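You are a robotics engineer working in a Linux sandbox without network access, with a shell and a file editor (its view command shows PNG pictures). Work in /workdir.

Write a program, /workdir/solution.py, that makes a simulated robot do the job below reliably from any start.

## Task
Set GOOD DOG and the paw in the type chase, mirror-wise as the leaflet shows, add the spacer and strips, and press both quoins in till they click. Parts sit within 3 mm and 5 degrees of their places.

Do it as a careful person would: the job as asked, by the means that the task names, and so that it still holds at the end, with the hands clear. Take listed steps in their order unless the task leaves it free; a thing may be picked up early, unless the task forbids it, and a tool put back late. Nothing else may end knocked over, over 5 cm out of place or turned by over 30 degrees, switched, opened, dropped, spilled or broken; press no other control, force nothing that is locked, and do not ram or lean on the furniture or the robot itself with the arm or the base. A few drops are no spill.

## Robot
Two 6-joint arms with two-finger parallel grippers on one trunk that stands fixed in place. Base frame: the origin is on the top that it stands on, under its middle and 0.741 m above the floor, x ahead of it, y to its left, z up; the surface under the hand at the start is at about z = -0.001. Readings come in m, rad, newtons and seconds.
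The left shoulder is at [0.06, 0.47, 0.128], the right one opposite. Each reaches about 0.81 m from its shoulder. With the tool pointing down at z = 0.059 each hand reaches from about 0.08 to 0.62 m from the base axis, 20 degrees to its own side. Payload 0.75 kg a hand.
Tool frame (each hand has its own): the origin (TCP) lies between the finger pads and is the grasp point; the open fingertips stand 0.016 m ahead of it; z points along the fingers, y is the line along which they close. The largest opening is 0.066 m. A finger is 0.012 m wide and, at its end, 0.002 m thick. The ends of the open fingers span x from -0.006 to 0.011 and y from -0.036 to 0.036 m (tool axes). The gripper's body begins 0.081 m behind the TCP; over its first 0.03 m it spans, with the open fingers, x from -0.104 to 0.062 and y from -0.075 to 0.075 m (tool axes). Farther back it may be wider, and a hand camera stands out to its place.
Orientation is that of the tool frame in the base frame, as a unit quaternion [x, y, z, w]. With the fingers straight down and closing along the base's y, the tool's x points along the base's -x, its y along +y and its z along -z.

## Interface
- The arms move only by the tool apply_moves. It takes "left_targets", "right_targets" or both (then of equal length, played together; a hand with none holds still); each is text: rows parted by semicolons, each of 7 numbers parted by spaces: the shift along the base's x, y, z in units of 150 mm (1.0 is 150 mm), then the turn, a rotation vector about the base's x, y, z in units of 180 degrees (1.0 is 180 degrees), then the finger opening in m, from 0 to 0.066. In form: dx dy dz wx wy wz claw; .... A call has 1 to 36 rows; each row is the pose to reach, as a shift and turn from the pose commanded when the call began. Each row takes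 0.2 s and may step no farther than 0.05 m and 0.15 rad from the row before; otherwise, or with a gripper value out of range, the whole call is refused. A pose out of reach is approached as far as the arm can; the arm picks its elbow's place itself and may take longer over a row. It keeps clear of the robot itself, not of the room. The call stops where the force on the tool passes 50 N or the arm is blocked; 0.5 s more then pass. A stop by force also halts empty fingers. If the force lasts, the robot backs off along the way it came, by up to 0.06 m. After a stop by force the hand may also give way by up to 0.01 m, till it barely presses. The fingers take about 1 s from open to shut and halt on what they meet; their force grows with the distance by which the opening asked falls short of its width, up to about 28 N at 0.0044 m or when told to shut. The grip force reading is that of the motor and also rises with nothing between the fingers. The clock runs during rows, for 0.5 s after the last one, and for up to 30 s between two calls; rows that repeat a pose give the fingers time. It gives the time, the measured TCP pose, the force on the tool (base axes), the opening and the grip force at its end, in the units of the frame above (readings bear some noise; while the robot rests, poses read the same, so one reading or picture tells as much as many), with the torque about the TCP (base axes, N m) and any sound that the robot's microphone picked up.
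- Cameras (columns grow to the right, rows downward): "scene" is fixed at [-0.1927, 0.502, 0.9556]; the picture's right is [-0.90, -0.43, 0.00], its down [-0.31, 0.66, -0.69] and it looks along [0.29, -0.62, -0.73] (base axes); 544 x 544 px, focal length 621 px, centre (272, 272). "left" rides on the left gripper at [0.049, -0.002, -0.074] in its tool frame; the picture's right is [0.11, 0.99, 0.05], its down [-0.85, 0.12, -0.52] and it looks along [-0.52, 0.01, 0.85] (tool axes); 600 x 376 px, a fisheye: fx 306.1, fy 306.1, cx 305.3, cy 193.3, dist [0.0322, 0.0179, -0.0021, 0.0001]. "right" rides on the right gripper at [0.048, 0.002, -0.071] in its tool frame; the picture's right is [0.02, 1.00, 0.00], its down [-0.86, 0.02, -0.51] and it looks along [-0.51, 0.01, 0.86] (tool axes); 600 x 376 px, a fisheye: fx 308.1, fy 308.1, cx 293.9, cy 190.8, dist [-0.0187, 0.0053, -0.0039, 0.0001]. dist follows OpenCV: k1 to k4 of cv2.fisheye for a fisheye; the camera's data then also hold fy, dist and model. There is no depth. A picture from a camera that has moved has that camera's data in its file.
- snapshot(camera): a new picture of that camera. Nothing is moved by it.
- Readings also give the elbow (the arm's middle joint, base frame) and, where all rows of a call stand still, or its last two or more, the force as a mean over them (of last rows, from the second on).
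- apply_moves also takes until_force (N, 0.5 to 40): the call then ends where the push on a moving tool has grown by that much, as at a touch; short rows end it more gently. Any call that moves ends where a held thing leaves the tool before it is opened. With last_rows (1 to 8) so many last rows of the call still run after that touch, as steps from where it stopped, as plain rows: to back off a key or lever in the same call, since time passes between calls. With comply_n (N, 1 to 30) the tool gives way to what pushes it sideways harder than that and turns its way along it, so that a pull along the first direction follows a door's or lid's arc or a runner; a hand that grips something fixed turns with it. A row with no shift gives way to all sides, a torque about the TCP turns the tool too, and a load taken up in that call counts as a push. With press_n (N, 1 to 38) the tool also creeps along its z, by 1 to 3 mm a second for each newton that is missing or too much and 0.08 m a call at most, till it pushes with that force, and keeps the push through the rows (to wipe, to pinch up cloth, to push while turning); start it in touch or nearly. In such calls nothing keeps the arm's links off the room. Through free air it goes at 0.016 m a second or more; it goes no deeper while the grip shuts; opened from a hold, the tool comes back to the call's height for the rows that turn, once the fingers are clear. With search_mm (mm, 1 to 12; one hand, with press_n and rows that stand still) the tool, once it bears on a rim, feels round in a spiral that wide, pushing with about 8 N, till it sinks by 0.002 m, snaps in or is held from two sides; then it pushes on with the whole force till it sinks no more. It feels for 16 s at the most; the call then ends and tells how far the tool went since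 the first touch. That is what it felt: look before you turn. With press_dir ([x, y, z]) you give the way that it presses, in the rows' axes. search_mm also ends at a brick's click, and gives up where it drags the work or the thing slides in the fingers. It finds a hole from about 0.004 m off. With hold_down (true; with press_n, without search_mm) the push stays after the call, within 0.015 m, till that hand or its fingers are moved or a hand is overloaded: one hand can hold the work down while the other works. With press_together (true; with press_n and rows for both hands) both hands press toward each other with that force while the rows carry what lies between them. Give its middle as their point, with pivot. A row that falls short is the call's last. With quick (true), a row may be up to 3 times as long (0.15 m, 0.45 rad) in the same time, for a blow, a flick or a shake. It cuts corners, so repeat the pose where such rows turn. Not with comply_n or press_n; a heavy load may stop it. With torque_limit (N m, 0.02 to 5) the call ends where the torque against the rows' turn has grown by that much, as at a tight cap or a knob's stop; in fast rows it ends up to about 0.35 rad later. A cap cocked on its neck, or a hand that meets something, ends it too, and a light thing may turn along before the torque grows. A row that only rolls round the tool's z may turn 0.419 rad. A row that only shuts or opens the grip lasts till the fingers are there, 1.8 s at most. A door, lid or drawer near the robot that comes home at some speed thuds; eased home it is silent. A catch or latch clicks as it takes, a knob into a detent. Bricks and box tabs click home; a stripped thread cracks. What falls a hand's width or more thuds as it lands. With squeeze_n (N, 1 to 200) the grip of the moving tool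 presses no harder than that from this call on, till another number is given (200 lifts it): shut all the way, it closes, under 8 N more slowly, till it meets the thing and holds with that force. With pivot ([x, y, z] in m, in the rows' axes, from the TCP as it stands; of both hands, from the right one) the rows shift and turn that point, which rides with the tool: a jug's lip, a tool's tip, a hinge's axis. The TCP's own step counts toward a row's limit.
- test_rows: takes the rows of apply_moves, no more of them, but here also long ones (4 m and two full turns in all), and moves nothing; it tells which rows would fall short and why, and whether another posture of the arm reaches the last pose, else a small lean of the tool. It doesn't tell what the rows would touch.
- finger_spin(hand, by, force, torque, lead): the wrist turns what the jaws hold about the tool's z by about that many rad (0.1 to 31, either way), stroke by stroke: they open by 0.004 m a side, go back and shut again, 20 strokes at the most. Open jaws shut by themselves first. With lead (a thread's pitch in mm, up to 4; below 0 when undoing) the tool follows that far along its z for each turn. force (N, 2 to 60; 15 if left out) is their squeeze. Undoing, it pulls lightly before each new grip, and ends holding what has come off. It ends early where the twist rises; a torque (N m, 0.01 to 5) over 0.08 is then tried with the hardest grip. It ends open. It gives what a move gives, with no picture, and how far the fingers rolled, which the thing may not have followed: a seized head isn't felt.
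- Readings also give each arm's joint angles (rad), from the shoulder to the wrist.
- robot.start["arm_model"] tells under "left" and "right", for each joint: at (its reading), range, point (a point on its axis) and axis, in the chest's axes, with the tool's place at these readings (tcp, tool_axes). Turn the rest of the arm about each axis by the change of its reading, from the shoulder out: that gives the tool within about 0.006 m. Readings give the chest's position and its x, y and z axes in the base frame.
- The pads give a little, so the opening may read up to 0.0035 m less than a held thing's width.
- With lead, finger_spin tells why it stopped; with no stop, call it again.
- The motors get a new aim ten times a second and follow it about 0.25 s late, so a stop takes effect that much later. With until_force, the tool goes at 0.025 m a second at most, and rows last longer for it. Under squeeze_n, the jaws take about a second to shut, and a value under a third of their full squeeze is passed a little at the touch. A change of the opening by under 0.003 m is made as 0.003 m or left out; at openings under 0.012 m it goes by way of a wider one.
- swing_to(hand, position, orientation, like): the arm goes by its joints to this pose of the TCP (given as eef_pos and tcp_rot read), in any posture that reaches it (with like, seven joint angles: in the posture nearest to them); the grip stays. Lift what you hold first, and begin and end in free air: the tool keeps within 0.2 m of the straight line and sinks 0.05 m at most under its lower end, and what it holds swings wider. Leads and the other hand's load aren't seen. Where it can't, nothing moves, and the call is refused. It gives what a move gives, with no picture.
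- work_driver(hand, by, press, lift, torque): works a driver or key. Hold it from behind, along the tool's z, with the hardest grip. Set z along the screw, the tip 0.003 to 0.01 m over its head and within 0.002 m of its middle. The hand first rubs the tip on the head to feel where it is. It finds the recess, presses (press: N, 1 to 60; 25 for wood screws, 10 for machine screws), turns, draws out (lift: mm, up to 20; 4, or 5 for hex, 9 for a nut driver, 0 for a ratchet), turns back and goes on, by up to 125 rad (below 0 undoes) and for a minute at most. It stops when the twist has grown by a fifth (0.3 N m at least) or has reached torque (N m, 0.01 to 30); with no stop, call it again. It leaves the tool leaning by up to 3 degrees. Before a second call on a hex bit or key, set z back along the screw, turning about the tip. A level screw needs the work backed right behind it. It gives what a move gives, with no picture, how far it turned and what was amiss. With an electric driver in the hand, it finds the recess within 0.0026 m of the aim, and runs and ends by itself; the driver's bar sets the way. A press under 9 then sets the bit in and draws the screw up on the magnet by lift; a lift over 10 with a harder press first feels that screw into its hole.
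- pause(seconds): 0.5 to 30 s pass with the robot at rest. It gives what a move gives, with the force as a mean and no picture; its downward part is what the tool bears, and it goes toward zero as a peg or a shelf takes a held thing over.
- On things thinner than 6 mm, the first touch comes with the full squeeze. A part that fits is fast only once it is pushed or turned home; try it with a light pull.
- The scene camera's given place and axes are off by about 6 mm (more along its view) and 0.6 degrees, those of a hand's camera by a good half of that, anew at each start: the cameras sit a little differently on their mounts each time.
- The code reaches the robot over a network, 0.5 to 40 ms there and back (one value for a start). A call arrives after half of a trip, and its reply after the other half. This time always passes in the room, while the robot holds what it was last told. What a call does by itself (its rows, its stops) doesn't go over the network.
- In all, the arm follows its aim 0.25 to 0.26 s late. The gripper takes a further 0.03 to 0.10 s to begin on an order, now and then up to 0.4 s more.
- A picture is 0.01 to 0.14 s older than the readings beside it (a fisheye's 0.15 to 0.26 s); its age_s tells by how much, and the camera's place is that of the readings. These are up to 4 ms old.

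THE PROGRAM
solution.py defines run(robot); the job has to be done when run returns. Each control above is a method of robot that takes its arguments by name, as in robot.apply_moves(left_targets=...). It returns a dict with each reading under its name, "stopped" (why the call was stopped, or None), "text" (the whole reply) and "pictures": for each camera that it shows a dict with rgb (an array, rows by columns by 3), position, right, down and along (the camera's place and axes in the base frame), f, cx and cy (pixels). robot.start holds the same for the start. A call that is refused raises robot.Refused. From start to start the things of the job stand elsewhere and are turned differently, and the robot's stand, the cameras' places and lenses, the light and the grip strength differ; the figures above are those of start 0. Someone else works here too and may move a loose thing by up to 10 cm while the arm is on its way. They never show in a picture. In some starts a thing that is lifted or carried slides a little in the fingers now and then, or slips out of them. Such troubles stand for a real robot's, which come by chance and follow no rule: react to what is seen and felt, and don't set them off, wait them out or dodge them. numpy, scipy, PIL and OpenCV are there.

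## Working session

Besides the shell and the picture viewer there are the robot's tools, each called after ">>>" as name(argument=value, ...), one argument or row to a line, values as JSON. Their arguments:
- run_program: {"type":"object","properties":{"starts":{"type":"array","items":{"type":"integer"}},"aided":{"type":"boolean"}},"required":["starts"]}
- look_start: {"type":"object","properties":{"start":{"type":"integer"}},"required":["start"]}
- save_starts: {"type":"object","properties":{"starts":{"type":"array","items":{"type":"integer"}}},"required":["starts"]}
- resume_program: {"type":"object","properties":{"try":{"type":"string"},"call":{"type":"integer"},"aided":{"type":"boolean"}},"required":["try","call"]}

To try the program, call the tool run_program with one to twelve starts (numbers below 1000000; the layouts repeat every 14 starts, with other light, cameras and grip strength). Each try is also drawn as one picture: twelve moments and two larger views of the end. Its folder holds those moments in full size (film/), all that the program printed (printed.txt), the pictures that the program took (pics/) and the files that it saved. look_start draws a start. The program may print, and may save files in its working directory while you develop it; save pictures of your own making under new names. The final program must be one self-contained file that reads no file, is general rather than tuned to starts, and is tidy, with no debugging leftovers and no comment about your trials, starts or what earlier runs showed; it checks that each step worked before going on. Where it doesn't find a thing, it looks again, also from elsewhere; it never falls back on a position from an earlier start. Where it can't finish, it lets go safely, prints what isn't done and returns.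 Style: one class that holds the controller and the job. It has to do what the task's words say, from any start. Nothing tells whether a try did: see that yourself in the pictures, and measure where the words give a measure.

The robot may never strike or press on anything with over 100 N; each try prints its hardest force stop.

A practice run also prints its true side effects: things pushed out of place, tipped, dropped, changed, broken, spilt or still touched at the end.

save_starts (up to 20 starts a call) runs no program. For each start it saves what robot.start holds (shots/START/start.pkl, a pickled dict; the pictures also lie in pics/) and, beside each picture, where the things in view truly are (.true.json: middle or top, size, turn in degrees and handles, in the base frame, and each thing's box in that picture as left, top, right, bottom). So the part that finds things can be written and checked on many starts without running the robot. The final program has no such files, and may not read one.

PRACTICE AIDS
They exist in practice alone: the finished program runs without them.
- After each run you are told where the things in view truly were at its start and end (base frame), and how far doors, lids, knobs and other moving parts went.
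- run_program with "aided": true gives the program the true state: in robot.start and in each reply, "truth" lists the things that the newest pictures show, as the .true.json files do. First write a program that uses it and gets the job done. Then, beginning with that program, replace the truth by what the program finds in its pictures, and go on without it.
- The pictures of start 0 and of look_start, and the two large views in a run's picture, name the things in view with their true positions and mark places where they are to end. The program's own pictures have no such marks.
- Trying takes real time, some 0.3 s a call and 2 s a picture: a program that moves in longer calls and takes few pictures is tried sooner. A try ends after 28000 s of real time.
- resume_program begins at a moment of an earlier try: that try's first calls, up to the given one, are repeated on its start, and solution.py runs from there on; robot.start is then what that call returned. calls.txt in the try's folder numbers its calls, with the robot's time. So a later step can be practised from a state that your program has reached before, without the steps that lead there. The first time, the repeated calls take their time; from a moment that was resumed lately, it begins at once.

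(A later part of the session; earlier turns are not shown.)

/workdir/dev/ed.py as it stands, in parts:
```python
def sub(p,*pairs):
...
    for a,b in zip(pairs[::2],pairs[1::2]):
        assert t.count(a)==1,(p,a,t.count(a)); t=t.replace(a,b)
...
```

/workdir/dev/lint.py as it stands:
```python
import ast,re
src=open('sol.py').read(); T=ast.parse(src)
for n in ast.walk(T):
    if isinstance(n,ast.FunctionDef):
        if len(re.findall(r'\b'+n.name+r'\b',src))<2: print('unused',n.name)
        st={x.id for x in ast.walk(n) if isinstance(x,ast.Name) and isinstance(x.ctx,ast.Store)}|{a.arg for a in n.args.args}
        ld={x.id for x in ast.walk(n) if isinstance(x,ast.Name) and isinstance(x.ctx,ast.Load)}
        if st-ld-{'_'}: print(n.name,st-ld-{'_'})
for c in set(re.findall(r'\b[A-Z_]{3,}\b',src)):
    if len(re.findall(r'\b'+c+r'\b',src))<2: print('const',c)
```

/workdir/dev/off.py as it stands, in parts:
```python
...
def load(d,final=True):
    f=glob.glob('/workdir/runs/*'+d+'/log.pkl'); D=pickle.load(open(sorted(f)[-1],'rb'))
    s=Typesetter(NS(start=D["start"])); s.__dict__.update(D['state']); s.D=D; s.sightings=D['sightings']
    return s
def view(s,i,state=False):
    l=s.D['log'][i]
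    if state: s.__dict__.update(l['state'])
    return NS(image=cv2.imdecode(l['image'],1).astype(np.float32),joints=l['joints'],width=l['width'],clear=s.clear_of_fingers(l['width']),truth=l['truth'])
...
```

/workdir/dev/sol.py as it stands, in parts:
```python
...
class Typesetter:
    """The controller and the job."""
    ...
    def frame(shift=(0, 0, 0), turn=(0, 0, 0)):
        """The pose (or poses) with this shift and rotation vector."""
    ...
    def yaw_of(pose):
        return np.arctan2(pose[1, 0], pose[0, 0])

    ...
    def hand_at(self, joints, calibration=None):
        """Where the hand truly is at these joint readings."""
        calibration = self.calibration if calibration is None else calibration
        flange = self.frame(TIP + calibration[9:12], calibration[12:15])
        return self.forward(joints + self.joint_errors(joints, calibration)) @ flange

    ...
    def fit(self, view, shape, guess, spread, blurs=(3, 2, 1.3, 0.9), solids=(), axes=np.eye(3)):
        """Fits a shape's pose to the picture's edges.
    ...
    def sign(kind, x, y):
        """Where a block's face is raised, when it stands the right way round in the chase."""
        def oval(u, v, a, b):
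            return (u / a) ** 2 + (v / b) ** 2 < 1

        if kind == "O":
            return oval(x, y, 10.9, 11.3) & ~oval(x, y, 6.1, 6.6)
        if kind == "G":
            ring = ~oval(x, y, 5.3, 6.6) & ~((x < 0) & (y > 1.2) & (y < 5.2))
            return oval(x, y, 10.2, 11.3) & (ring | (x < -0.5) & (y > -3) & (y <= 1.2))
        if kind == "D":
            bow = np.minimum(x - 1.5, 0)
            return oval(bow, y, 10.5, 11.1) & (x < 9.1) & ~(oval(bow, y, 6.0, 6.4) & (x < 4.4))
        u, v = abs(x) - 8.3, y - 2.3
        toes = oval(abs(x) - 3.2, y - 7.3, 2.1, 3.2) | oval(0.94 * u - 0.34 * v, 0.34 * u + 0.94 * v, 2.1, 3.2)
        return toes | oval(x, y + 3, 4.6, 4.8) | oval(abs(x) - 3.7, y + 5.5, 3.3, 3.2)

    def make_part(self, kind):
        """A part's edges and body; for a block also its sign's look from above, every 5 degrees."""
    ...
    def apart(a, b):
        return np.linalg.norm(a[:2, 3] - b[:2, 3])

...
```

```bash
cd /workdir/dev; cat src/i_plan.py; cat build.py hook.py x2.py
```

```text
    # ------------------------------------------------------------------ planning a hold

    def finger_points(self, width):
        """Points all over the ends of both fingers, in the hand's frame."""
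        points = []
        for side, rise in product((-1, 1), range(0, 31, 2)):
            near, far, outer = self.finger_corners(width, side, rise)
            points += [near + a * (far - near) + b * (outer - near) for a, b in product((0, 0.5, 1), (0, 1))]
        return np.array(points)

    def girth(self, kind, grasp):
        """A part's width between the fingers; a grasp is the hand's pose in the part's frame."""
        return self.size(kind)[abs(grasp[:3, 1]).argmax()]

    def holds_for_chase(self, part):
        """The ways to take a part straight to the chase. A strip is held at its end, where the chase has room."""
        length, _, height = self.size(part.kind)
        if part.kind in TYPE:
            ways = product((0, 90, 180, 270), [0], [8.5])
        elif "quoin" in part.kind:
            ways = product((90, 270), [0], [7])
        elif "strip" in part.kind:
            ways = product((0, 180), [length / 2 - 6], [7])
        else:
            ways = product((0, 180), (0, 0.2 * length, 0.4 * length), [8])
        for (yaw, along, depth), tilt, turn in product(ways, TILTS, self.likenesses(part.kind)):
            place = along, 0, height / 2 - depth + 3 * abs(np.sin(tilt))
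            grasp = self.frame(place, Z * np.radians(yaw)) @ self.frame(turn=Y * tilt) @ DOWN
            yield Record(pose=part.pose @ turn, grasp=grasp, rest=None, cost=2 * abs(tilt) + 4 * tilt ** 2 + along / 30)

    def holds_for_table(self, part):
        """The ways to take a part to a free spot and to let it go there.

        It is let go as it lies, or tipped toward upright. A bar that lies on its side is first stood on its end.
        """
        size, face = self.size(part.kind), abs(part.pose[2, :3]).argmax()
        up = np.eye(3)[face] * np.sign(part.pose[2, face])
        axis = X if face == 2 else np.cross(Z, up)
        level = self.frame(turn=Rotation.from_matrix(np.transpose([np.cross(axis, up), axis, up])).as_rotvec())
        ways = [(yaw, roll, max(0, size[face] / 2 - 7) * Z, 0 * X, (8 if up[2] > 0 else 22) + 8 * abs(roll))
                for yaw, roll in product((0, 90, 180, 270), ROLLS)]
        if up[2] <= 0:
            ways += [(yaw, 0, 0 * Z, (82 if "quoin" in part.kind else 66) * Y, 6) for yaw in (0, 180)]
        if face == 1 and size[0] > 56:
            ways += [(yaw, 0, end * (size[0] / 2 - 12) * Y, end * 90 * X, 8)
                     for yaw, end in product((90, 270), (-1, 1))]
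        for (yaw, roll, place, tip, cost), tilt in product(ways, TILTS):
            lean = self.frame(turn=X * roll) @ self.frame(turn=Y * tilt)
            grasp = level @ self.frame(place, Z * np.radians(yaw)) @ lean @ DOWN
            rest = self.frame(turn=np.radians(tip)) @ np.linalg.inv(level)
            slant = self.slant(rest @ grasp)
            if self.girth(part.kind, grasp) < OPEN - 6:
                yield Record(pose=part.pose, grasp=grasp, rest=rest, cost=cost + slant ** 2 + 30 * max(0, slant - 0.9))

    @staticmethod
    def slant(hand):
        return np.arccos(np.clip(-hand[..., 2, 2], -1, 1))

    def tightness(self, *hands):
        """What it costs that the arm comes near the room or itself at these poses."""
        clear = np.min([self.clearance(each) for each in hands], axis=0)
        return 0.3 * np.maximum(0, 12 - clear) + np.maximum(0, -clear) + 40 * (clear < GRAZE + 4)

    def landing(self, slot, grasp):
        """The pose in the chase nearest to a slot at which a part and the fingers have room; and what room lacks."""
        if "quoin" in slot.kind:
            return slot.pose, 0.0
        fingers = self.apply(slot.pose @ grasp, self.finger_points(self.girth(slot.kind, grasp)))
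        outline = self.apply(slot.pose, self.shapes[slot.kind].edges[:, 0] * self.scale)
        right, down = np.array([HALF_X, HALF_Y]) * self.scale - (outline[:, :2] * (1, -1)).max(0) - BEHIND
        shifts = np.array(list(product(np.geomspace(MARGIN, min(right, 20), 14),
                                       -np.geomspace(MARGIN, min(down, 20), 14), [0])))
        rooms = [self.room(points + shifts[:, None], self.forme(but=slot))
                 for points in (outline[outline[:, 2] < 1], fingers[fingers[:, 2] < fingers[:, 2].min() + 20])]
        lack = (1, 0.3) @ np.maximum(0, MARGIN - np.array(rooms))
        best = np.argmin(lack + 0.02 * abs(shifts).sum(1))
        return self.frame(shifts[best]) @ slot.pose, lack[best]

    def plan_hold(self, part, slot):
        """Chooses a hold that suits both where a part lies and where it has to go."""
        holds = [*self.holds_for_chase(part), *self.holds_for_table(part)]
        hands = np.array([hold.pose @ hold.grasp for hold in holds])
        costs = self.tightness(hands, self.raised(hands, 40), self.backed(hands)) + self.slant(hands) ** 2
        costs += [hold.cost for hold in holds] + 0.3 * abs(self.joints_for(hands)[:, 5] - self.joints[5])
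        others = [solid for solid in self.things(but=part) if self.apart(solid[1], part.pose) < 190]
        best, least = None, np.inf
        for index in np.argsort(costs):
            hold, hand, cost = holds[index], hands[index], costs[index]
            if cost > least:
                break
            if hold.rest is None:
                pose, lack = self.landing(slot, hold.grasp)
                there = self.chase @ pose @ hold.grasp
                cost += 3 * lack + self.tightness(there) + 0.15 * abs(self.joints_for(there) - self.joints_for(hand))[5]
            for spare, extra in ((14, 0), (8, 0.5), (4, 2)):
                opening = min(self.girth(part.kind, hold.grasp) + spare, OPEN)
                fingers = self.apply(hand, self.finger_points(opening))
                room = min(self.room(fingers, others), fingers[:, 2].min() - self.table + 1)
                total = cost + extra + np.maximum(0, 3 - room) + 2 * np.maximum(0, -room)
                if total < least:
                    best, least, hold.opening = hold, total, opening
        return best
import sys,glob,os
d=os.path.dirname(os.path.abspath(__file__))
s=''.join(open(f).read() for f in sorted(glob.glob(d+'/src/*.py'))).rstrip()+'\n'
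open(d+'/sol.py','w').write(s)
for f in sys.argv[1:]: s+='\n\n'+open(d+'/'+f).read()
open(d+'/../solution.py','w').write(s)
compile(s,'solution.py','exec')
import pickle as _pk, copy as _cp, time as _tm, traceback as _tb, sys as _sys
np.set_printoptions(suppress=True,linewidth=200,precision=2)
def _d(e): return ' '.join('%.1f'%x for x in np.r_[e[:3],np.degrees(e[3:])])
class _Spy:
    def __init__(s,r): s._r=r; s.start=r.start; s.Refused=r.Refused; s.truth=r.start.get('truth'); s.n=0; s.calls=[]
    def __getattr__(s,k):
        def f(**a):
            o=getattr(s._r,k)(**a); s.n+=1
            if o.get('truth'): s.truth=o['truth']
            s.calls.append((s.n,k,a,{x:y for x,y in o.items() if x not in('pictures','truth')}))
            return o
        return f
class Dev(Typesetter):
    def __init__(s,r):
        s.pdrop=s.pwild=0; s.rng=np.random.default_rng(); s.log=[]; s.ctl=[]; s.out=open('trace.txt','w'); r=_Spy(r)
        if 'START0' in globals(): rep=r.start; r.start=START0; super().__init__(r); s.reply=rep; restore(s)
        else: super().__init__(r)
    def say(s,*a): print('[%d/%d %.0fs]'%(s.robot.n,len(s.log)-1,s.reply['time']),*a,file=s.out,flush=True)
    def state(s): return _cp.deepcopy({k:v for k,v in s.__dict__.items() if k not in('robot','log','out','reply','chase_shape','shapes','sightings','ctl','rng','pdrop','pwild')})
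    def look(s):
        v=super().look()
        s.log.append(dict(image=v.image.astype(np.uint8),joints=v.joints,width=v.width,truth=s.robot.truth,n=s.robot.n,by=_sys._getframe(1).f_code.co_name,state=s.state()))
        return v
    def move(s,*g,**k):
        r=super().move(*g,**k); by=_sys._getframe(1).f_code.co_name
        if by in('settle','travel'): by=_sys._getframe(2).f_code.co_name+'.'+by
        s.say(' mv',by,(s.hand-g[-1])[:3,3].round(1),'w%.1f'%s.width,'' if r else 'FAILED'); return r
    def send(s,c):
        if s.holding() and len(c)>4 and s.opening==0 and s.rng.random()<s.pdrop*len(c):
            super().send(c[:s.rng.integers(1,len(c))]); s.say('DROP',s.held.kind,s.apply(np.linalg.inv(s.chase),s.carried()[:3,3]).round())
            if s.rng.random()<s.pwild and s.lowest(s.hand)>s.table+35:
                c0=s.command; ax=s.rng.normal(size=3)*(1,1,0); ax*=s.rng.uniform(.3,.9)/np.linalg.norm(ax); ax=s.carried()[:3,:3]@(ax*(1,min(1,26/SIZES[s.held.kind][0]),1))
                W=[s.frame(c0[:3,3]+Z*25*min(1,u*2),ax*u)@s.frame(-c0[:3,3])@c0 for u in np.linspace(0,1,9)]
                super().send(W); s.opening=OPEN; super().send([s.command]*3); s.opening=0; super().send([s.command]*3)
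            else: s.opening=min(OPEN,s.width+7); super().send([s.command]*3); s.opening=0; super().send([s.command]*3)
            s.ctl.append((s.robot.n,s.state())); return False
        r=super().send(c)
        ex=[l for l in s.reply['text'].split('\n') if not l.startswith(('time','left','right_','chest','right joints','stops so','hardest'))]
        if ex: s.say('TEXT',ex)
        s.ctl.append((s.robot.n,s.state()))
        return r
    def measure(s,v,kind,g,*a,**k):
        r=super().measure(v,kind,g,*a,**k); by=_sys._getframe(1).f_code.co_name
        if by=='recognise': by=_sys._getframe(2).f_code.co_name
        if by!='detect': s.say('meas',by,kind,r and ('%.2f/%.2f'%(r.merit,r.share),_d(s.difference(g.reshape(-1,4,4)[0],r.pose))))
        return r
    def plan_hold(s,p,slot):
        r=super().plan_hold(p,slot); h=r.pose@r.grasp
        s.say('plan',p.kind,p.pose[:3,3].round(),'cost %.1f tilt %.0f yaw %.0f clear %.0f spare %.0f'%(r.cost,np.degrees(s.slant(h)),np.degrees(s.yaw_of(h@DOWN)),s.clearance(h),r.opening-s.girth(p.kind,r.grasp)),'' if r.rest is None else 'ASIDE %.0f'%np.degrees(s.slant(r.rest@r.grasp))); return r
    def advance(s,slot):
        s.ctl.append((s.robot.n,s.state()))
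        s.say('STEP',slot.kind,slot.steps,None if slot.seen is None else _d(s.difference(slot.pose,slot.seen))); super().advance(slot)
    def trace(s,kind,spot):
        t=_tm.process_time(); r=super().trace(kind,spot); T=[x for x in s.robot.truth or [] if {'D':'r d b','O':'r o b','G':'r g b','short strip':'short wood','long strip':'long wood'}.get(kind,kind) in x['name']]
        s.say('TRACE',kind,np.round(spot),r and (r.pose[:3,3].round(),r.pose[2,:3],'%.2f'%r.merit),'%.0fs'%(_tm.process_time()-t),[(x['centre'],x['tilt']) for x in T]); return r
    def chase_in(s,*a,**k):
        r=super().chase_in(*a,**k); s.say(' chase',_sys._getframe(1).f_code.co_name,_d(s.difference(s.chase,r))); return r
    def dump(s):
        for l in s.log: l['image']=cv2.imencode('.png',l['image'])[1]
        _pk.dump(dict(log=s.log,start=s.robot.start,state=s.state(),sightings=s.sightings,calls=s.robot.calls,ctl=s.ctl),open('log.pkl','wb'))
def run(robot):
    s=Dev(robot); t=_tm.time(); c=_tm.process_time()
    try: main(s)
    except Exception as e: print(repr(e)[:150]); s.say(_tb.format_exc())
    s.dump(); print('real %.0f cpu %.0f looks %d'%(_tm.time()-t,_tm.process_time()-c,len(s.log)))
def main(s):
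    s.pdrop,s.pwild=PDROP
    if s.slots: s.prepare=lambda:0
    s.work()
    print([x.steps for x in s.slots],np.abs([s.offset(x,x.seen)[0] for x in s.slots if x.seen is not None]).max(0))
PDROP=0,0
```

```bash
cd /workdir/dev; cat src/j_job.py
```

```text
    # ------------------------------------------------------------------ fetching a part

    def choose(self, kind, near):
        """A loose part of this kind: of those that look most like it, the nearest to a spot."""
        def candidates():
            return [part for part in self.loose if part.kind == kind and self.doubt(part) < 3]

        self.search([kind], near)
        for spot in sorted([near[:2], *SEARCH_SPOTS], key=lambda each: np.linalg.norm(each - near[:2])):
            if not candidates():
                self.trace(kind, spot)
        if not candidates():
            raise RuntimeError(f"no {kind} was found on the table")
        needed = sum(slot.kind == kind and slot.seen is None for slot in self.slots)
        best = sorted(candidates(), key=lambda part: self.doubt(part) - part.merit)[:needed]
        return min(best, key=lambda part: (self.doubt(part), np.linalg.norm(part.pose[:3, 3] - near)))

    def confirm(self, part):
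        """Measures a part anew from close by; gives None if it isn't there any more."""
        view = self.look()
        standing = part.pose[2, 2] > 0.99 and self.on_table(part.kind, part.pose, 2)
        found = [each for each in self.observe(view, part.pose[:3, 3], 90) if self.overlap(each, part)]
        guesses = np.array([each.pose for each in [part, *found * int(standing)] if each.kind == part.kind])
        if part.kind == "O" and part.pose[2, 2] > 0.9:
            guesses = np.vstack([guesses, guesses @ self.frame(turn=Z * np.pi / 2)])
        fresh = self.measure(view, part.kind, guesses, (6, 3, 0.01 if standing else 0.04, 0.1), self.forme(self.chase))
        rivals = [each for each in found if standing and each.kind != part.kind]
        if not fresh or fresh.merit < max([0.6 if standing else 0.5, *(each.merit for each in rivals)]):
            self.dismiss(part)
            self.barred.append(self.hand)
            return None
        self.forget(part, *found)
        self.loose.append(fresh)
        return fresh

    def approach(self, slot):
        """Brings the open hand over a part for the slot, looking again till the part is where it aims."""
        near, fresh, sightings = self.chase[:3, 3], None, 0
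        for _ in range(14):
            part = fresh or self.choose(slot.kind, near)
            hold = self.plan_hold(part, slot)
            above = self.backed(hold.pose @ hold.grasp)
            if self.clearance(np.array([above, hold.pose @ hold.grasp])).min() < GRAZE:
                self.dismiss(part)
                fresh, sightings = None, 0
                continue
            off = self.difference(self.hand, above)
            if fresh and np.linalg.norm(off[:3]) < 12 and np.linalg.norm(off[3:]) < 0.15:
                return part, hold
            self.opening = OPEN
            self.travel(above)
            if sightings == 3:
                return part, hold
            near, fresh = part.pose[:3, 3], self.confirm(part)
            sightings = sightings + 1 if fresh else 0
        raise RuntimeError(f"the {slot.kind} could not be made out from close by")

    def pick(self, slot):
        """Takes up a part for the slot; gives the hold, or None if the fingers did not get it."""
        part, hold = self.approach(slot)
        hand = hold.pose @ hold.grasp
        self.opening = hold.opening
        if self.settle(self.backed(hand, 15), 1.8) and self.settle(hand, 1.3):
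            self.grip(0)
            if -5 < self.width - self.girth(slot.kind, hold.grasp) < (3 if hold.rest is None else 7):
                grasp = np.linalg.inv(hold.pose) @ self.hand
                self.held = Record(kind=slot.kind, grasp=grasp @ self.frame(np.linalg.inv(grasp)[1, 3] * Y))
                self.forget(part)
                self.move(self.raised(hand, 20), step=8)
                return hold
        self.barred.append(hand)
        self.let_go(hold.opening)
        return None

    def holding(self):
        return bool(self.held) and self.width > 0.5 * self.girth(self.held.kind, self.held.grasp)

    def carried(self):
        """The held part's pose."""
        return self.hand @ np.linalg.inv(self.held.grasp)

    def watch_grasp(self, view):
        """Measures how the part lies in the fingers, as it may have slid or swung between their pads.

        A quoin shows so few edges that those behind it are blurred, lest they be taken for its own.
        """
        kind, hand, solids = self.held.kind, self.hand, self.forme(self.chase)
        if "quoin" in kind:
            own = cv2.GaussianBlur(np.float32(self.tinted(kind, view.image / self.white)), (0, 0), 2.5)[..., None]
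            blurred = cv2.GaussianBlur(view.image, (0, 0), 4)
            view = Record(**{**vars(view), "image": blurred + np.minimum(4 * own, 1) * (view.image - blurred)})
        guesses = [hand @ self.frame(4 * slide, swing * Y) @ np.linalg.inv(self.held.grasp)
                   for slide, swing in product((0 * X, X, -X, Z, -Z), (0, -0.17, 0.17))]
        fits = [self.fit(view, self.shapes[kind], guess, (2.5, 0.7, 0.02, 0.08), blurs, solids, hand[:3, [2, 0, 1]])
                for guess, blurs in product(guesses, ((6, 4, 3, 2, 1.3, 0.9), (3, 2, 1.3, 0.9), (1.3, 0.9)))]
        before = self.corners(kind, self.carried())
        found = max(fits, key=lambda each: each.merit - 0.02 * abs(self.corners(kind, each.pose) - before).mean())
        if found.support > 0.5 and self.coloured_like(view, kind, found.pose):
            self.held.grasp = np.linalg.inv(found.pose) @ hand

    def let_go(self, opening):
        """Opens the fingers so far and draws them back."""
        self.grip(opening)
        self.held = None
        if self.move(self.backed(self.hand, 20), step=8):
            self.opening = OPEN
            self.move(self.backed(self.hand, 20), step=8)

    def put_aside(self, rest):
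        """Lets the held part go on a free spot of the table, tipped as given and turned round; gives its pose."""
        hand = rest @ self.held.grasp
        ways = np.array(list(product(range(130, 450, 25), range(-400, 50, 25), np.radians(range(0, 360, 30)))))
        places = self.frame(ways * (1, 1, 0) + Z * (self.table + 1 - self.lowest(hand)), ways * Z)
        hands = places @ hand
        spine = self.apply(rest, np.outer(np.linspace(-0.5, 0.5, 5), self.size(self.held.kind) * X))
        spines = places[:, None, :3, 3] + spine @ np.swapaxes(places[:, :3, :3], 1, 2)
        room = self.room(spines - 50 * Z, self.things())
        room = np.minimum(room, (self.leaflet[:3, 3] - places[:, :3, 3]) @ self.leaflet[:3, 0] - 60)
        costs = self.tightness(hands, self.raised(hands, 40), self.backed(hands))
        costs += np.maximum(0, 45 - room) ** 2 / 60 + hands[:, :3, 1] @ self.hand[:3, 1]
        costs += abs(np.linalg.norm(ways[:, :2] - self.shoulder[:2], axis=1) - 380) / 100
        for post, radius in (((0, 0), MAST_RADIUS), (self.shoulder[:2], BASE_RADIUS)):
            costs += np.maximum(0, radius + 135 - np.linalg.norm(self.backed(hands, 140)[:, :2, 3] - post, axis=1)) / 4
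        hand = hands[costs.argmin()]
        self.travel(self.raised(hand, 20))
        if self.holding():
            self.settle(self.raised(hand, 6), 2)
            self.move(hand, step=3, free=False)
        pose = self.carried()
        self.let_go(self.width + 12)
        return pose

    # ------------------------------------------------------------------ setting a part

    def chase_in(self, view):
        """The chase's pose as this view shows it."""
        solids = self.forme(self.chase)[1:] + ([(self.shapes[self.held.kind], self.carried())] if self.held else [])
        found = self.fit(view, self.chase_shape, self.chase, (1.5, 1.0, 0.003, 0.01), solids=solids)
        return found.pose if found.support > 0.4 else self.chase

    def lay(self, slot):
        """Carries the held part to the chase and lowers it by its slot; tells whether its foot is seen to be there."""
        chase = self.chase
        for _ in range(8):
            goal = chase @ self.landing(slot, self.held.grasp)[0]
            hand = goal @ self.held.grasp
            off = (self.corners(slot.kind, self.carried()) - self.corners(slot.kind, goal))[::2]
            if (abs(off) < (5, 5, 7)).all():
                return True
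            if not self.holding() or self.clearance(hand) < GRAZE:
                break
            self.clicked = False
            if np.linalg.norm(off[:, :2].mean(0)) > 12 or off[:, 2].mean() < 22:
                self.travel(self.raised(hand, 35))
            elif all(self.settle(self.raised(hand, by), near, far) and self.holding()
                     for by, near, far in ((27, 0.9, 3.5), (14, 2, 2.4))):
                self.move(hand, step=5, free=False)
            if self.holding():
                view = self.look()
                self.watch_grasp(view)
                chase = self.chase_in(view)
        return False

    def offset(self, slot, pose):
        """A pose in the chase against a slot: the shift along the chase's axes, the tilt and the turn."""
        turns = self.difference(slot.pose, pose @ self.likenesses(slot.kind))[:, 3:]
        turn = min(turns, key=np.linalg.norm)
        return (pose - slot.pose)[:3, 3], np.linalg.norm(turn[:2]), turn[2]

    def adopt(self, slot, pose):
        """Takes a part at this pose in the chase for the slot's, if it stands where it can be pushed home."""
        (x, y, z), tilt, turn = self.offset(slot, pose)
        far = 3 if "quoin" in slot.kind else 25
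        if -3 < x < far and -far < y < 3 and abs(z) < 7 and tilt < 0.1 and abs(turn) < 0.25:
            slot.seen = self.frame((x, y, 0)) @ slot.pose @ self.frame(turn=Z * turn)
            return True
        return False

    def recognise(self, slot, view, chase, guess, spread):
        """Measures a slot's part in a view; tells whether it stands there."""
        found = self.measure(view, slot.kind, guess, spread, self.forme(chase, slot))
        return bool(found) and self.adopt(slot, np.linalg.inv(chase) @ found.pose)

    def recover(self, slot, spot):
        """Finds out where a slot's part has come to lie."""
        slot.seen, slot.done = None, False
        part = self.trace(slot.kind, spot)
        if part and self.adopt(slot, np.linalg.inv(self.chase) @ part.pose):
            self.forget(part)

    def bring(self, slot):
        """Takes a part one step on: to its slot, or, if it lies badly for that, to a free spot."""
        hold = self.pick(slot)
        if hold is None:
            return
        laid = hold.rest is None and self.lay(slot)
        pose = self.carried()
        if laid or not self.holding():
            self.let_go(self.width + 5)
            view = self.look()
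            if not laid or not self.recognise(slot, view, self.chase_in(view), pose, (3, 2, 0.02, 0.05)):
                self.recover(slot, pose[:3, 3])
            return
        pose = self.put_aside(np.eye(4) if hold.rest is None else hold.rest)
        if abs(pose[2, 0]) > 0.99 and self.lift_of(slot.kind, pose) < 5:
            self.loose.append(Record(kind=slot.kind, pose=pose, merit=1.0, distance=0))
        else:
            self.recover(slot, pose[:3, 3])

    def push(self, slot, way):
        """Pushes a part along one of the chase's axes till it lies tight, with one finger of the leaning hand."""
        across = np.cross(way, Z)
        reach, breadth = abs(np.array([way, across]) @ slot.seen[:3, :3]) @ self.size(slot.kind) / 2
        leaning = (self.frame(turn=0.36 * across) @ self.upright((0, 0, 0), np.arctan2(way[0], -way[1]))
                   @ self.frame(-OPEN / 2 * Y))
        options = np.array(list(product((4, 3, 2), (7, 9, 11, 13, 15), breadth * np.array([0, -0.3, 0.3]))))
        tips = slot.seen[:3, 3] * (1, 1, 0) - reach * way + options @ (-way, Z, across)
        room = self.room(self.apply(leaning, self.finger_points(OPEN)) + tips[:, None] - Z, self.forme(but=slot))
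        best = np.argmax(np.minimum(room, 2) + abs(options) @ (1.2, -0.4, -0.1))
        if room[best] < -3:
            return
        start = self.chase @ self.frame(tips[best]) @ leaning
        gap, rise = (slot.pose - slot.seen)[:3, 3] @ way, 30 - tips[best, 2]
        self.opening = OPEN
        self.travel(self.raised(start, rise))
        if self.settle(self.raised(start, rise - 6), 1.5) and self.settle(start, 1.5):
            self.move(self.frame((gap + 6) * self.chase[:3, :3] @ way) @ start, step=3, free=False)
            start = self.frame(gap * self.chase[:3, :3] @ way) @ start
            slot.seen = self.frame(gap * way) @ slot.seen
        self.move(start, self.raised(start, rise), step=10)

    def inspect(self):
        """Measures all that is set; looks from other sides, and then round about, for what it doesn't see.

        Where its neighbours hide the edges of a part that was pushed home, its colour tells that it is still there.
        """
        unseen = [slot for slot in self.slots if slot.seen is not None]
        for yaw in (np.pi / 2, 0, np.pi):
            if unseen:
                view = self.look_at(self.chase[:3, 3], 185, yaw)
                chase = self.chase_in(view)
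                unseen = [slot for slot in unseen if not self.recognise(
                    slot, view, chase, chase @ np.array([slot.seen, slot.pose]), (2, 0.3, 0.005, 0.05))]
        for slot in unseen:
            if not (slot.done and self.coloured_like(view, slot.kind, chase @ slot.seen)):
                self.recover(slot, self.apply(self.chase, slot.seen[:3, 3]))

    def within(self, slot, gap, angle):
        """Whether a slot's part is seen so near its place."""
        if slot.seen is None:
            return False
        shift, _, turn = self.offset(slot, slot.seen)
        return max(shift[0], -shift[1]) < gap and abs(turn) < np.radians(angle)

    def tighten(self, slot):
        """Pushes a part into the corner that the others leave, first along its length; tells whether it lies tight."""
        width, depth = abs(slot.pose[:2, :3]) @ self.size(slot.kind)
        for _ in range(3):
            if slot.seen is None or self.within(slot, 0.9, 1.7):
                break
            for way in (-X, Y) if width > depth + 1 else (Y, -X):
                self.push(slot, way)
            self.inspect()
        return self.within(slot, 2, 4)

    def press(self, slot):
        """Presses a quoin straight down with both fingertips, harder and harder, till it clicks."""
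        length, _, height = self.size(slot.kind)
        tops = np.array([self.upright((*slot.seen[:2, 3], height + 1), self.yaw_of(slot.pose) + turn)
                         for turn in (-np.pi / 2, np.pi / 2)])
        top = tops[abs(self.joints_for(self.chase @ tops)[:, 5]).argmin()]
        self.opening = 0.55 * length
        self.travel(self.chase @ self.raised(top, 25))
        top = self.chase_in(self.look()) @ top
        self.settle(self.raised(top, 5))
        self.move(top, step=2, free=False)
        levers = np.array([(self.hand_at(self.joints + 1e-4 * each) - self.hand)[2, 3] / 1e-4 for each in np.eye(6)])
        touching = self.inverse(self.command)
        for force in range(6, 64, 3):
            done = self.send([self.forward(touching - levers * force / STIFFNESS)] * 4)
            if self.clicked or not done or self.reply["right_contact_force"][2] > 42:
                break
        self.send([self.forward(touching)] * 2)
        self.move(self.raised(top, 25), step=8)

    def lock(self, slot):
        """Pushes back what has shifted and presses a quoin home; tells whether it has clicked and sits in its place."""
        self.inspect()
        for other in self.slots:
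            if "quoin" not in other.kind and not self.within(other, 1.6, 3):
                self.tighten(other)
        if slot.seen is None or not all(other.done for other in self.slots if "quoin" not in other.kind):
            return False
        for _ in range(3):
            self.press(slot)
            self.inspect()
            if self.clicked or slot.seen is None:
                break
        return self.clicked and self.within(slot, 2.5, 4.5)

    # ------------------------------------------------------------------ the job

    def advance(self, slot):
        """Takes the next step for a slot. A part that won't go home is taken out and set anew."""
        if slot.seen is None:
            self.bring(slot)
            return
        slot.done = self.lock(slot) if "quoin" in slot.kind else self.tighten(slot)
        if not slot.done and slot.seen is not None:
            self.loose.append(Record(kind=slot.kind, pose=self.chase @ slot.seen, merit=1.0, distance=0))
            slot.seen = None

    def prepare(self):
        self.park_left_arm()
        self.survey(self.find_chase())
        for kind, x, y, turn in FORME:
            place = np.array([x - HALF_X, y + HALF_Y, SIZES[kind][2] / 2]) * self.scale
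            pose = self.frame(place, Z * np.radians(turn))
            self.slots.append(Record(kind=kind, pose=pose, seen=None, done=False, steps=0))
        self.search([slot.kind for slot in self.slots], np.array((200, -300, self.table)))

    def set_forme(self):
        while undone := [slot for slot in self.slots if not slot.done]:
            slot = undone[0]
            slot.steps += 1
            if slot.steps > 16:
                raise RuntimeError(f"the {slot.kind} would not go into its place")
            self.advance(slot)

    def withdraw(self):
        """Puts down what is still held and takes the hand clear of the work."""
        if self.holding():
            self.put_aside(np.eye(4))
        self.travel(self.home)

    def work(self):
        """Does the whole job and tells what, if anything, isn't done."""
        for steps in ((self.prepare, self.set_forme), (self.withdraw,)):
            try:
                for step in steps:
                    step()
            except (RuntimeError, self.robot.Refused) as trouble:
                print(f"Stopped: {trouble}.")
        undone = [slot.kind for slot in self.slots if not (slot.done and self.within(slot, 3, 5))]
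        if not self.slots:
            print("Not done: no part is set.")
        elif undone:
            print(f"Not done, as not seen in place: {', '.join(undone)}.")
        else:
            print("The forme is set and both quoins have clicked.")


def run(robot):
    Typesetter(robot).work()
```

```bash
cd /workdir/dev; cat off.py; cat tr.py; cat ends.py; ls ../runs | tail -15
```

```text
import pickle,glob,cv2,numpy as np,time,sys
from types import SimpleNamespace as NS
import sol
from sol import *
np.set_printoptions(suppress=True,linewidth=200,precision=2)
def load(d,final=True):
    f=glob.glob('/workdir/runs/*'+d+'/log.pkl'); D=pickle.load(open(sorted(f)[-1],'rb'))
    s=Typesetter(NS(start=D["start"])); s.__dict__.update(D['state']); s.D=D; s.sightings=D['sightings']
    return s
def view(s,i,state=False):
    l=s.D['log'][i]
    if state: s.__dict__.update(l['state'])
    return NS(image=cv2.imdecode(l['image'],1).astype(np.float32),joints=l['joints'],width=l['width'],clear=s.clear_of_fingers(l['width']),truth=l['truth'])
def br(im,top=None):
    top=top or np.percentile(im,99.5)*1.05
    return np.ascontiguousarray(np.clip(255*(np.maximum(im,0)/top)**0.7,0,255).astype(np.uint8)[:,:,::-1])
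def grid(ims,n,f='a'):
    ims=list(ims)+[ims[0]*0]*(-len(ims)%n); cv2.imwrite('/workdir/v/%s.png'%f,np.vstack([np.hstack(ims[j:j+n]) for j in range(0,len(ims),n)]))
def draw(s,v,im,shape,pose,col=(0,255,0),z=1):
    eye=s.eye(v); P=s.apply(pose,shape.edges[:,:2].mean(1)*s.scale); ok=~s.hidden(P,eye[:3,3],[(shape,pose)])
    for p in s.project(s.apply(np.linalg.inv(eye),P[ok])): cv2.circle(im,tuple(np.int32(((p+.5)*z-.5)*16)),12,col,-1,cv2.LINE_AA,4)
names=['008_start0','008_start4']+['009_start%d'%i for i in (2,3,7,9,101,109,111,114,116,123,131,136)]
K={'letter d':'D','letter o':'O','letter g':'G','paw':'paw','blue line':'spacer','short wood':'short strip','long wood':'long strip','short quoin':'short quoin','long quoin':'long quoin'}
def setwhite(s,V): s.white=np.ones(3); s.white=np.median(np.vstack([s.colours(v,s.apply(s.chase,[(x,y,0) for x in(-20,0,20) for y in (-10,0,10)])) for v in V[3:11]]),0)
def moves(s):
    s.reply=s.robot.start; cmd=Typesetter(NS(start=s.robot.start)).command; seq=[]; q0=s.joints
    for n,k,a,o in s.D['calls']:
        if k!='apply_moves' or 'right_targets' not in a: continue
        rows=np.array([[float(x) for x in r.split()] for r in a['right_targets'].split(';')]); cs=[cmd]
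        for r in rows:
            c=cmd.copy(); c[:3,3]+=r[:3]*150; c[:3,:3]=Rotation.from_rotvec(r[3:6]*np.pi).as_matrix()@cmd[:3,:3]; cs.append(c)
        s.reply=o; seq.append(NS(n=n,J=s.inverse(np.array(cs)),q0=q0,q=s.joints,f=np.array(o['right_contact_force']))); cmd=s.reading() if o['stopped'] else cs[-1]; q0=s.joints
    return seq
import sys,re,glob,numpy as np
# compact view of a trace
f=glob.glob('/workdir/runs/*%s/trace.txt'%sys.argv[1])[-1]; a,b=(int(x) for x in (sys.argv[2:4] or (0,9999)))
out=[]
for l in open(f):
    m=re.match(r'\[(\d+)/(\d+) \d+s\] +(.*)',l)
    if not m or not a<=int(m[1])<=b: continue
    n,t=m[1],m[3]
    if t.startswith('STEP'): new=True
    if t.startswith('TRACE'):
        T=eval(t[t.rindex('s [')+2:]); g=re.search(r'array\((\[.*?\])\), array\((\[.*?\])\), \'(.*?)\'',t); sp=np.array(re.search(r'\[(.*?)\]',t)[1].split(),float)
        p=np.array(eval(g[1])) if g else sp
        q=min(T,key=lambda x:np.linalg.norm(np.array(x[0][:2])*1000-p[:2])) if T else ([0,0,0],0)
        out.append('%s/%s TRACE %s %s | true %s %s'%(n,m[2],t[6:t.index('[')],g and '%s up%s %s'%(p.astype(int),np.round(eval(g[2])).astype(int),g[3]),(np.array(q[0])*1000).astype(int),q[1]))
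    elif t.startswith('plan'):
        g=re.search(r'tilt (\S+) yaw (\S+) clear (\S+) spare \S+ *(.*)',t); s='t%s y%s c%s %s'%(g[1],g[2],g[3],g[4].replace('ASIDE ','A'))
        if out and ' plan ' in out[-1] and not new: out[-1]+='; '+s
        else: out.append('%s plan %s: %s'%(n,t[5:t.index('[')-1],s)); new=False
    elif t.startswith(('DROP','TEXT')) or 'FAILED' in t or t.startswith('meas') and t.endswith('None'): out.append(n+' '+t[:110])
out=[o[:150] for o in out if not(' plan ' in o and 'A' not in o[8:] and o.count(';')<2) and 'heard: snap' not in o]
bad=[i for i,o in enumerate(out) if 'FAILED' in o or 'TEXT' in o]
out=[o for i,o in enumerate(out) if i not in bad[8:]]
print('\n'.join(out[:45])); print('(%d lines, %d bad)'%(len(out),len(bad))) if len(bad)>8 or len(out)>45 else 0
import sys,glob,cv2,numpy as np
ims=[]
for d in sorted(glob.glob('/workdir/runs/%s_*'%sys.argv[1])):
    im=cv2.imread(sorted(glob.glob(d+'/pics/*right.png'))[-1]).astype(np.float32)[10:270,150:450]
    im=np.clip(255*(im/np.percentile(im,99.5))**.75,0,255).astype(np.uint8); im=cv2.resize(np.ascontiguousarray(np.rot90(im,-1)),None,fx=1.3,fy=1.3,interpolation=cv2.INTER_CUBIC)
    cv2.putText(im,d.split('start')[-1],(4,18),0,.6,(0,255,255),2); ims.append(im)
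n=4; ims+=[ims[0]*0]*(-len(ims)%n); cv2.imwrite('/workdir/v/a.png',np.vstack([np.hstack(ims[j:j+n]) for j in range(0,len(ims),n)]))
031_start205
031_start206
031_start207
032_start208
032_start209
032_start210
032_start211
032_start212
032_start213
032_start214
032_start3015
032_start4021
032_start5107
032_start6003
032_start7013
```

```bash
cd /workdir/dev; cat wg.py | head -50; ls -t | head -10
```

```text
from off import *
import copy,os
runs=[d.split('/')[-1] for d in sorted(glob.glob('/workdir/runs/032_*'))]
def frames():
    for r in runs:
        s=load(r); L=s.D['log']
        for i,l in enumerate(L):
            if l['by']=='lay' and L[i-1]['by']!='lay':
                v=view(s,i,True); s.reply=s.D['calls'][l['n']-2][3]; s.held=copy.deepcopy(s.held)
                P=s.carried(); T=min([x for x in v.truth if any(k in x['name'] and K[k]==s.held.kind for k in K)],key=lambda x:np.linalg.norm(np.array(x['centre'])*1000-P[:3,3]))
                yield r,i,s,v,np.r_[np.array(T['centre'])*1000,T['tilt']]
def test(fns,mags=(0,)):
    rng=np.random.default_rng(0); R=[]
    for r,i,s,v,T in frames():
        g=s.held.grasp.copy(); row=[np.r_[s.carried()[:3,3],np.degrees(np.arccos(min(1,s.carried()[2,2])))]-T]
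        for m in mags:
            a=rng.uniform(0,2*np.pi); d=s.frame(m*np.array([np.cos(a),0,np.sin(a)]),Y*rng.uniform(-1,1)*m*.04)
            for f in fns:
                s.held.grasp=g@d; f(s,v); row.append(np.r_[s.carried()[:3,3],np.degrees(np.arccos(min(1,s.carried()[2,2])))]-T)
        R.append((r,i,s.held.kind,np.array(row)))
    E=np.array([x[3] for x in R]); rr=np.array([x[0] for x in R]); kk=np.array([x[2] if x[2] not in TYPE else 'type' for x in R])
    A=abs(E[...,3]); E=E[...,:3]
    for r in runs: E[rr==r]-=np.median(E[rr==r][:,1],0)
    N=np.linalg.norm(E*(1,1,.6),axis=2)
    for k in sorted(set(kk)): print('%-12s'%k,' '.join('%.1f/%.1f/%-2d'%(np.median(c),c.max(),(c>2.5).sum()) for c in N[kk==k].T),'tilt',A[kk==k].max(0).round(),(A[kk==k]>4).sum(0))
    return R,N
if __name__=='__main__': test([Typesetter.watch_grasp],(0,3,6))
o2
o3
t2.py
sol.py
t.py
wg.py
t3.py
seg.sh
tr.py
```

```bash
cd /workdir/dev; cat > t.py <<'E'
from off import *
old=Typesetter.sign
def mk(o):
    def sign(kind,x,y):
        ov=lambda u,v,a,b:(u/a)**2+(v/b)**2<1
        return ov(x,y,*o[:2])&~ov(x,y,*o[2:]) if kind=='O' else old(kind,x,y)
    return staticmethod(sign)
P=[(10.9,11.3,6.1,6.6),(11.2,11.4,6.0,6.65),(11.0,11.4,6.0,6.65),(11.1,11.45,6.0,6.65)]
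R=[];S=None
for r in [d.split('/')[-1] for d in sorted(glob.glob('/workdir/runs/032_*'))]:
    s=load(r); L=s.D['log']
    if S is None:
        S=[]
        for p in P: Typesetter.sign=mk(p); S.append(s.make_part('O'))
    for i,l in enumerate(L):
        if l['by']!='confirm': continue
        v=view(s,i,True); h=s.hand_at(v.joints)@s.frame(40*Z)
        c=[p for p in s.loose if p.kind=='O' and s.apart(p.pose,h)<15]
        if not c: continue
        T=min([x for x in v.truth if 'letter o' in x['name']],key=lambda x:np.linalg.norm(np.array(x['centre'][:2])*1000-h[:2,3]))
        if not R: print(T)
        p=c[0].pose; 
        row=[]
        for sh in S:
            f=[s.fit(v,sh,p@s.frame(turn=Z*a),(6,3,.01,.1),(4,3,2,1.3,.9)) for a in (0,np.pi/2)]
            e=[abs((np.degrees(s.yaw_of(x.pose))-T['turn']+90)%180-90) for x in f]
            k=int(np.argmax(e)); row.append((f[k].support,f[k].support-f[1-k].support,90-e[k]))
        R.append(row)
R=np.array(R); print(len(R))
for j,p in enumerate(P): print(p,'sup %.2f'%R[:,j,0].mean(),'margin',np.percentile(R[:,j,1],[0,5,25,50,75,95,100]),'ang',np.percentile(R[:,j,2],[50,90,100]))
E
python3 t.py
```

```text
{'name': 'letter o block', 'centre': [0.27, -0.026, 0.01], 'size': [0.027, 0.027, 0.024], 'yaw': -34.0, 'tilt': 0, 'foot_top_z': [-0.002, 0.022]}Traceback (most recent call last):
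  File "/workdir/dev/t.py", line 26, in <module>
    e=[abs((np.degrees(s.yaw_of(x.pose))-T['turn']+90)%180-90) for x in f]
                                         ~^^^^^^^^
KeyError: 'turn'
```

```bash
cd /workdir/dev; sed -i "s/T\['turn'\]/T['yaw']/" t.py; python3 t.py
```

```text
{'name': 'letter o block', 'centre': [0.27, -0.026, 0.01], 'size': [0.027, 0.027, 0.024], 'yaw': -34.0, 'tilt': 0, 'foot_top_z': [-0.002, 0.022]}
36
(10.9, 11.3, 6.1, 6.6) sup 0.73 margin [-0.16 -0.15 -0.12 -0.1  -0.09 -0.07 -0.05] ang [0.41 1.25 2.  ]
(11.2, 11.4, 6.0, 6.65) sup 0.75 margin [-0.15 -0.13 -0.11 -0.1  -0.09 -0.08 -0.08] ang [0.39 1.26 2.06]
(11.0, 11.4, 6.0, 6.65) sup 0.72 margin [-0.18 -0.18 -0.14 -0.12 -0.1  -0.09 -0.08] ang [0.37 1.24 2.08]
(11.1, 11.45, 6.0, 6.65) sup 0.74 margin [-0.2  -0.17 -0.14 -0.12 -0.1  -0.09 -0.08] ang [0.38 1.24 2.07]
```

```bash
cd /workdir/dev; cat ed.py; python3 - <<'E'
from ed import *
sub('f_parts',
"oval(x, y, 10.9, 11.3) & ~oval(x, y, 6.1, 6.6)","oval(x, y, 11.1, 11.4) & ~oval(x, y, 6.0, 6.65)",
"~oval(x, y, 5.3, 6.6) & ~((x < 0) & (y > 1.2) & (y < 5.2))","~oval(x, y, 5.2, 6.5) & ~((x < 0) & (y > 1.2) & (y < 5.3))",
"oval(x, y, 10.2, 11.3) & (ring | (x < -0.5) & (y > -3) & (y <= 1.2))","oval(x, y, 10.4, 11.5) & (ring | (x < -0.3) & (y > -3.25) & (y <= 1.2))",
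"np.minimum(x - 1.5, 0)","np.minimum(x - 1.7, 0)",
"oval(bow, y, 10.5, 11.1) & (x < 9.1) & ~(oval(bow, y, 6.0, 6.4) & (x < 4.4))","oval(bow, y, 11.1, 11.3) & (x < 9.2) & ~(oval(bow, y, 6.1, 6.5) & (x < 4.3))",
"abs(x) - 8.3, y - 2.3","abs(x) - 8.2, y - 2.2",
"y - 7.3, 2.1, 3.2)","y - 7.3, 2.5, 3.2)",
"0.94 * v, 2.1, 3.2)","0.94 * v, 2.5, 3.2)",
"oval(x, y + 3, 4.6, 4.8) | oval(abs(x) - 3.7, y + 5.5, 3.3, 3.2)","oval(x, y + 3.1, 4.8, 4.8) | oval(abs(x) - 3.9, y + 5.5, 3.5, 3.2)")
E
python3 build.py hook.py x2.py; awk 'length>120' sol.py; python3 lint.py; sed -n 5,21p src/f_parts.py
```

```text
def sub(p,*pairs):
    t=open('src/'+p.removesuffix('.py')+'.py').read()
    for a,b in zip(pairs[::2],pairs[1::2]):
        assert t.count(a)==1,(p,a,t.count(a)); t=t.replace(a,b)
    open('src/'+p.removesuffix('.py')+'.py','w').write(t)
def cut(p,a,b,new):
    t=open('src/'+p.removesuffix('.py')+'.py').read(); i=t.index(a); j=t.index(b,i) if b else len(t); open('src/'+p.removesuffix('.py')+'.py','w').write(t[:i]+new+t[j:])
unused run
unused __init__
const RETR_LIST
const GOOD
const INTER_LINEAR
const CHAIN_APPROX_NONE
const TM_CCORR
const BORDER_CONSTANT
const BORDER_REPLICATE
const DOG
    def sign(kind, x, y):
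        """Where a block's face is raised, when it stands the right way round in the chase."""
        def oval(u, v, a, b):
            return (u / a) ** 2 + (v / b) ** 2 < 1

        if kind == "O":
            return oval(x, y, 11.1, 11.4) & ~oval(x, y, 6.0, 6.65)
        if kind == "G":
            ring = ~oval(x, y, 5.2, 6.5) & ~((x < 0) & (y > 1.2) & (y < 5.3))
            return oval(x, y, 10.4, 11.5) & (ring | (x < -0.3) & (y > -3.25) & (y <= 1.2))
        if kind == "D":
            bow = np.minimum(x - 1.7, 0)
            return oval(bow, y, 11.1, 11.3) & (x < 9.2) & ~(oval(bow, y, 6.1, 6.5) & (x < 4.3))
        u, v = abs(x) - 8.2, y - 2.2
        toes = oval(abs(x) - 3.2, y - 7.3, 2.5, 3.2) | oval(0.94 * u - 0.34 * v, 0.34 * u + 0.94 * v, 2.5, 3.2)
        return toes | oval(x, y + 3.1, 4.8, 4.8) | oval(abs(x) - 3.9, y + 5.5, 3.5, 3.2)
```

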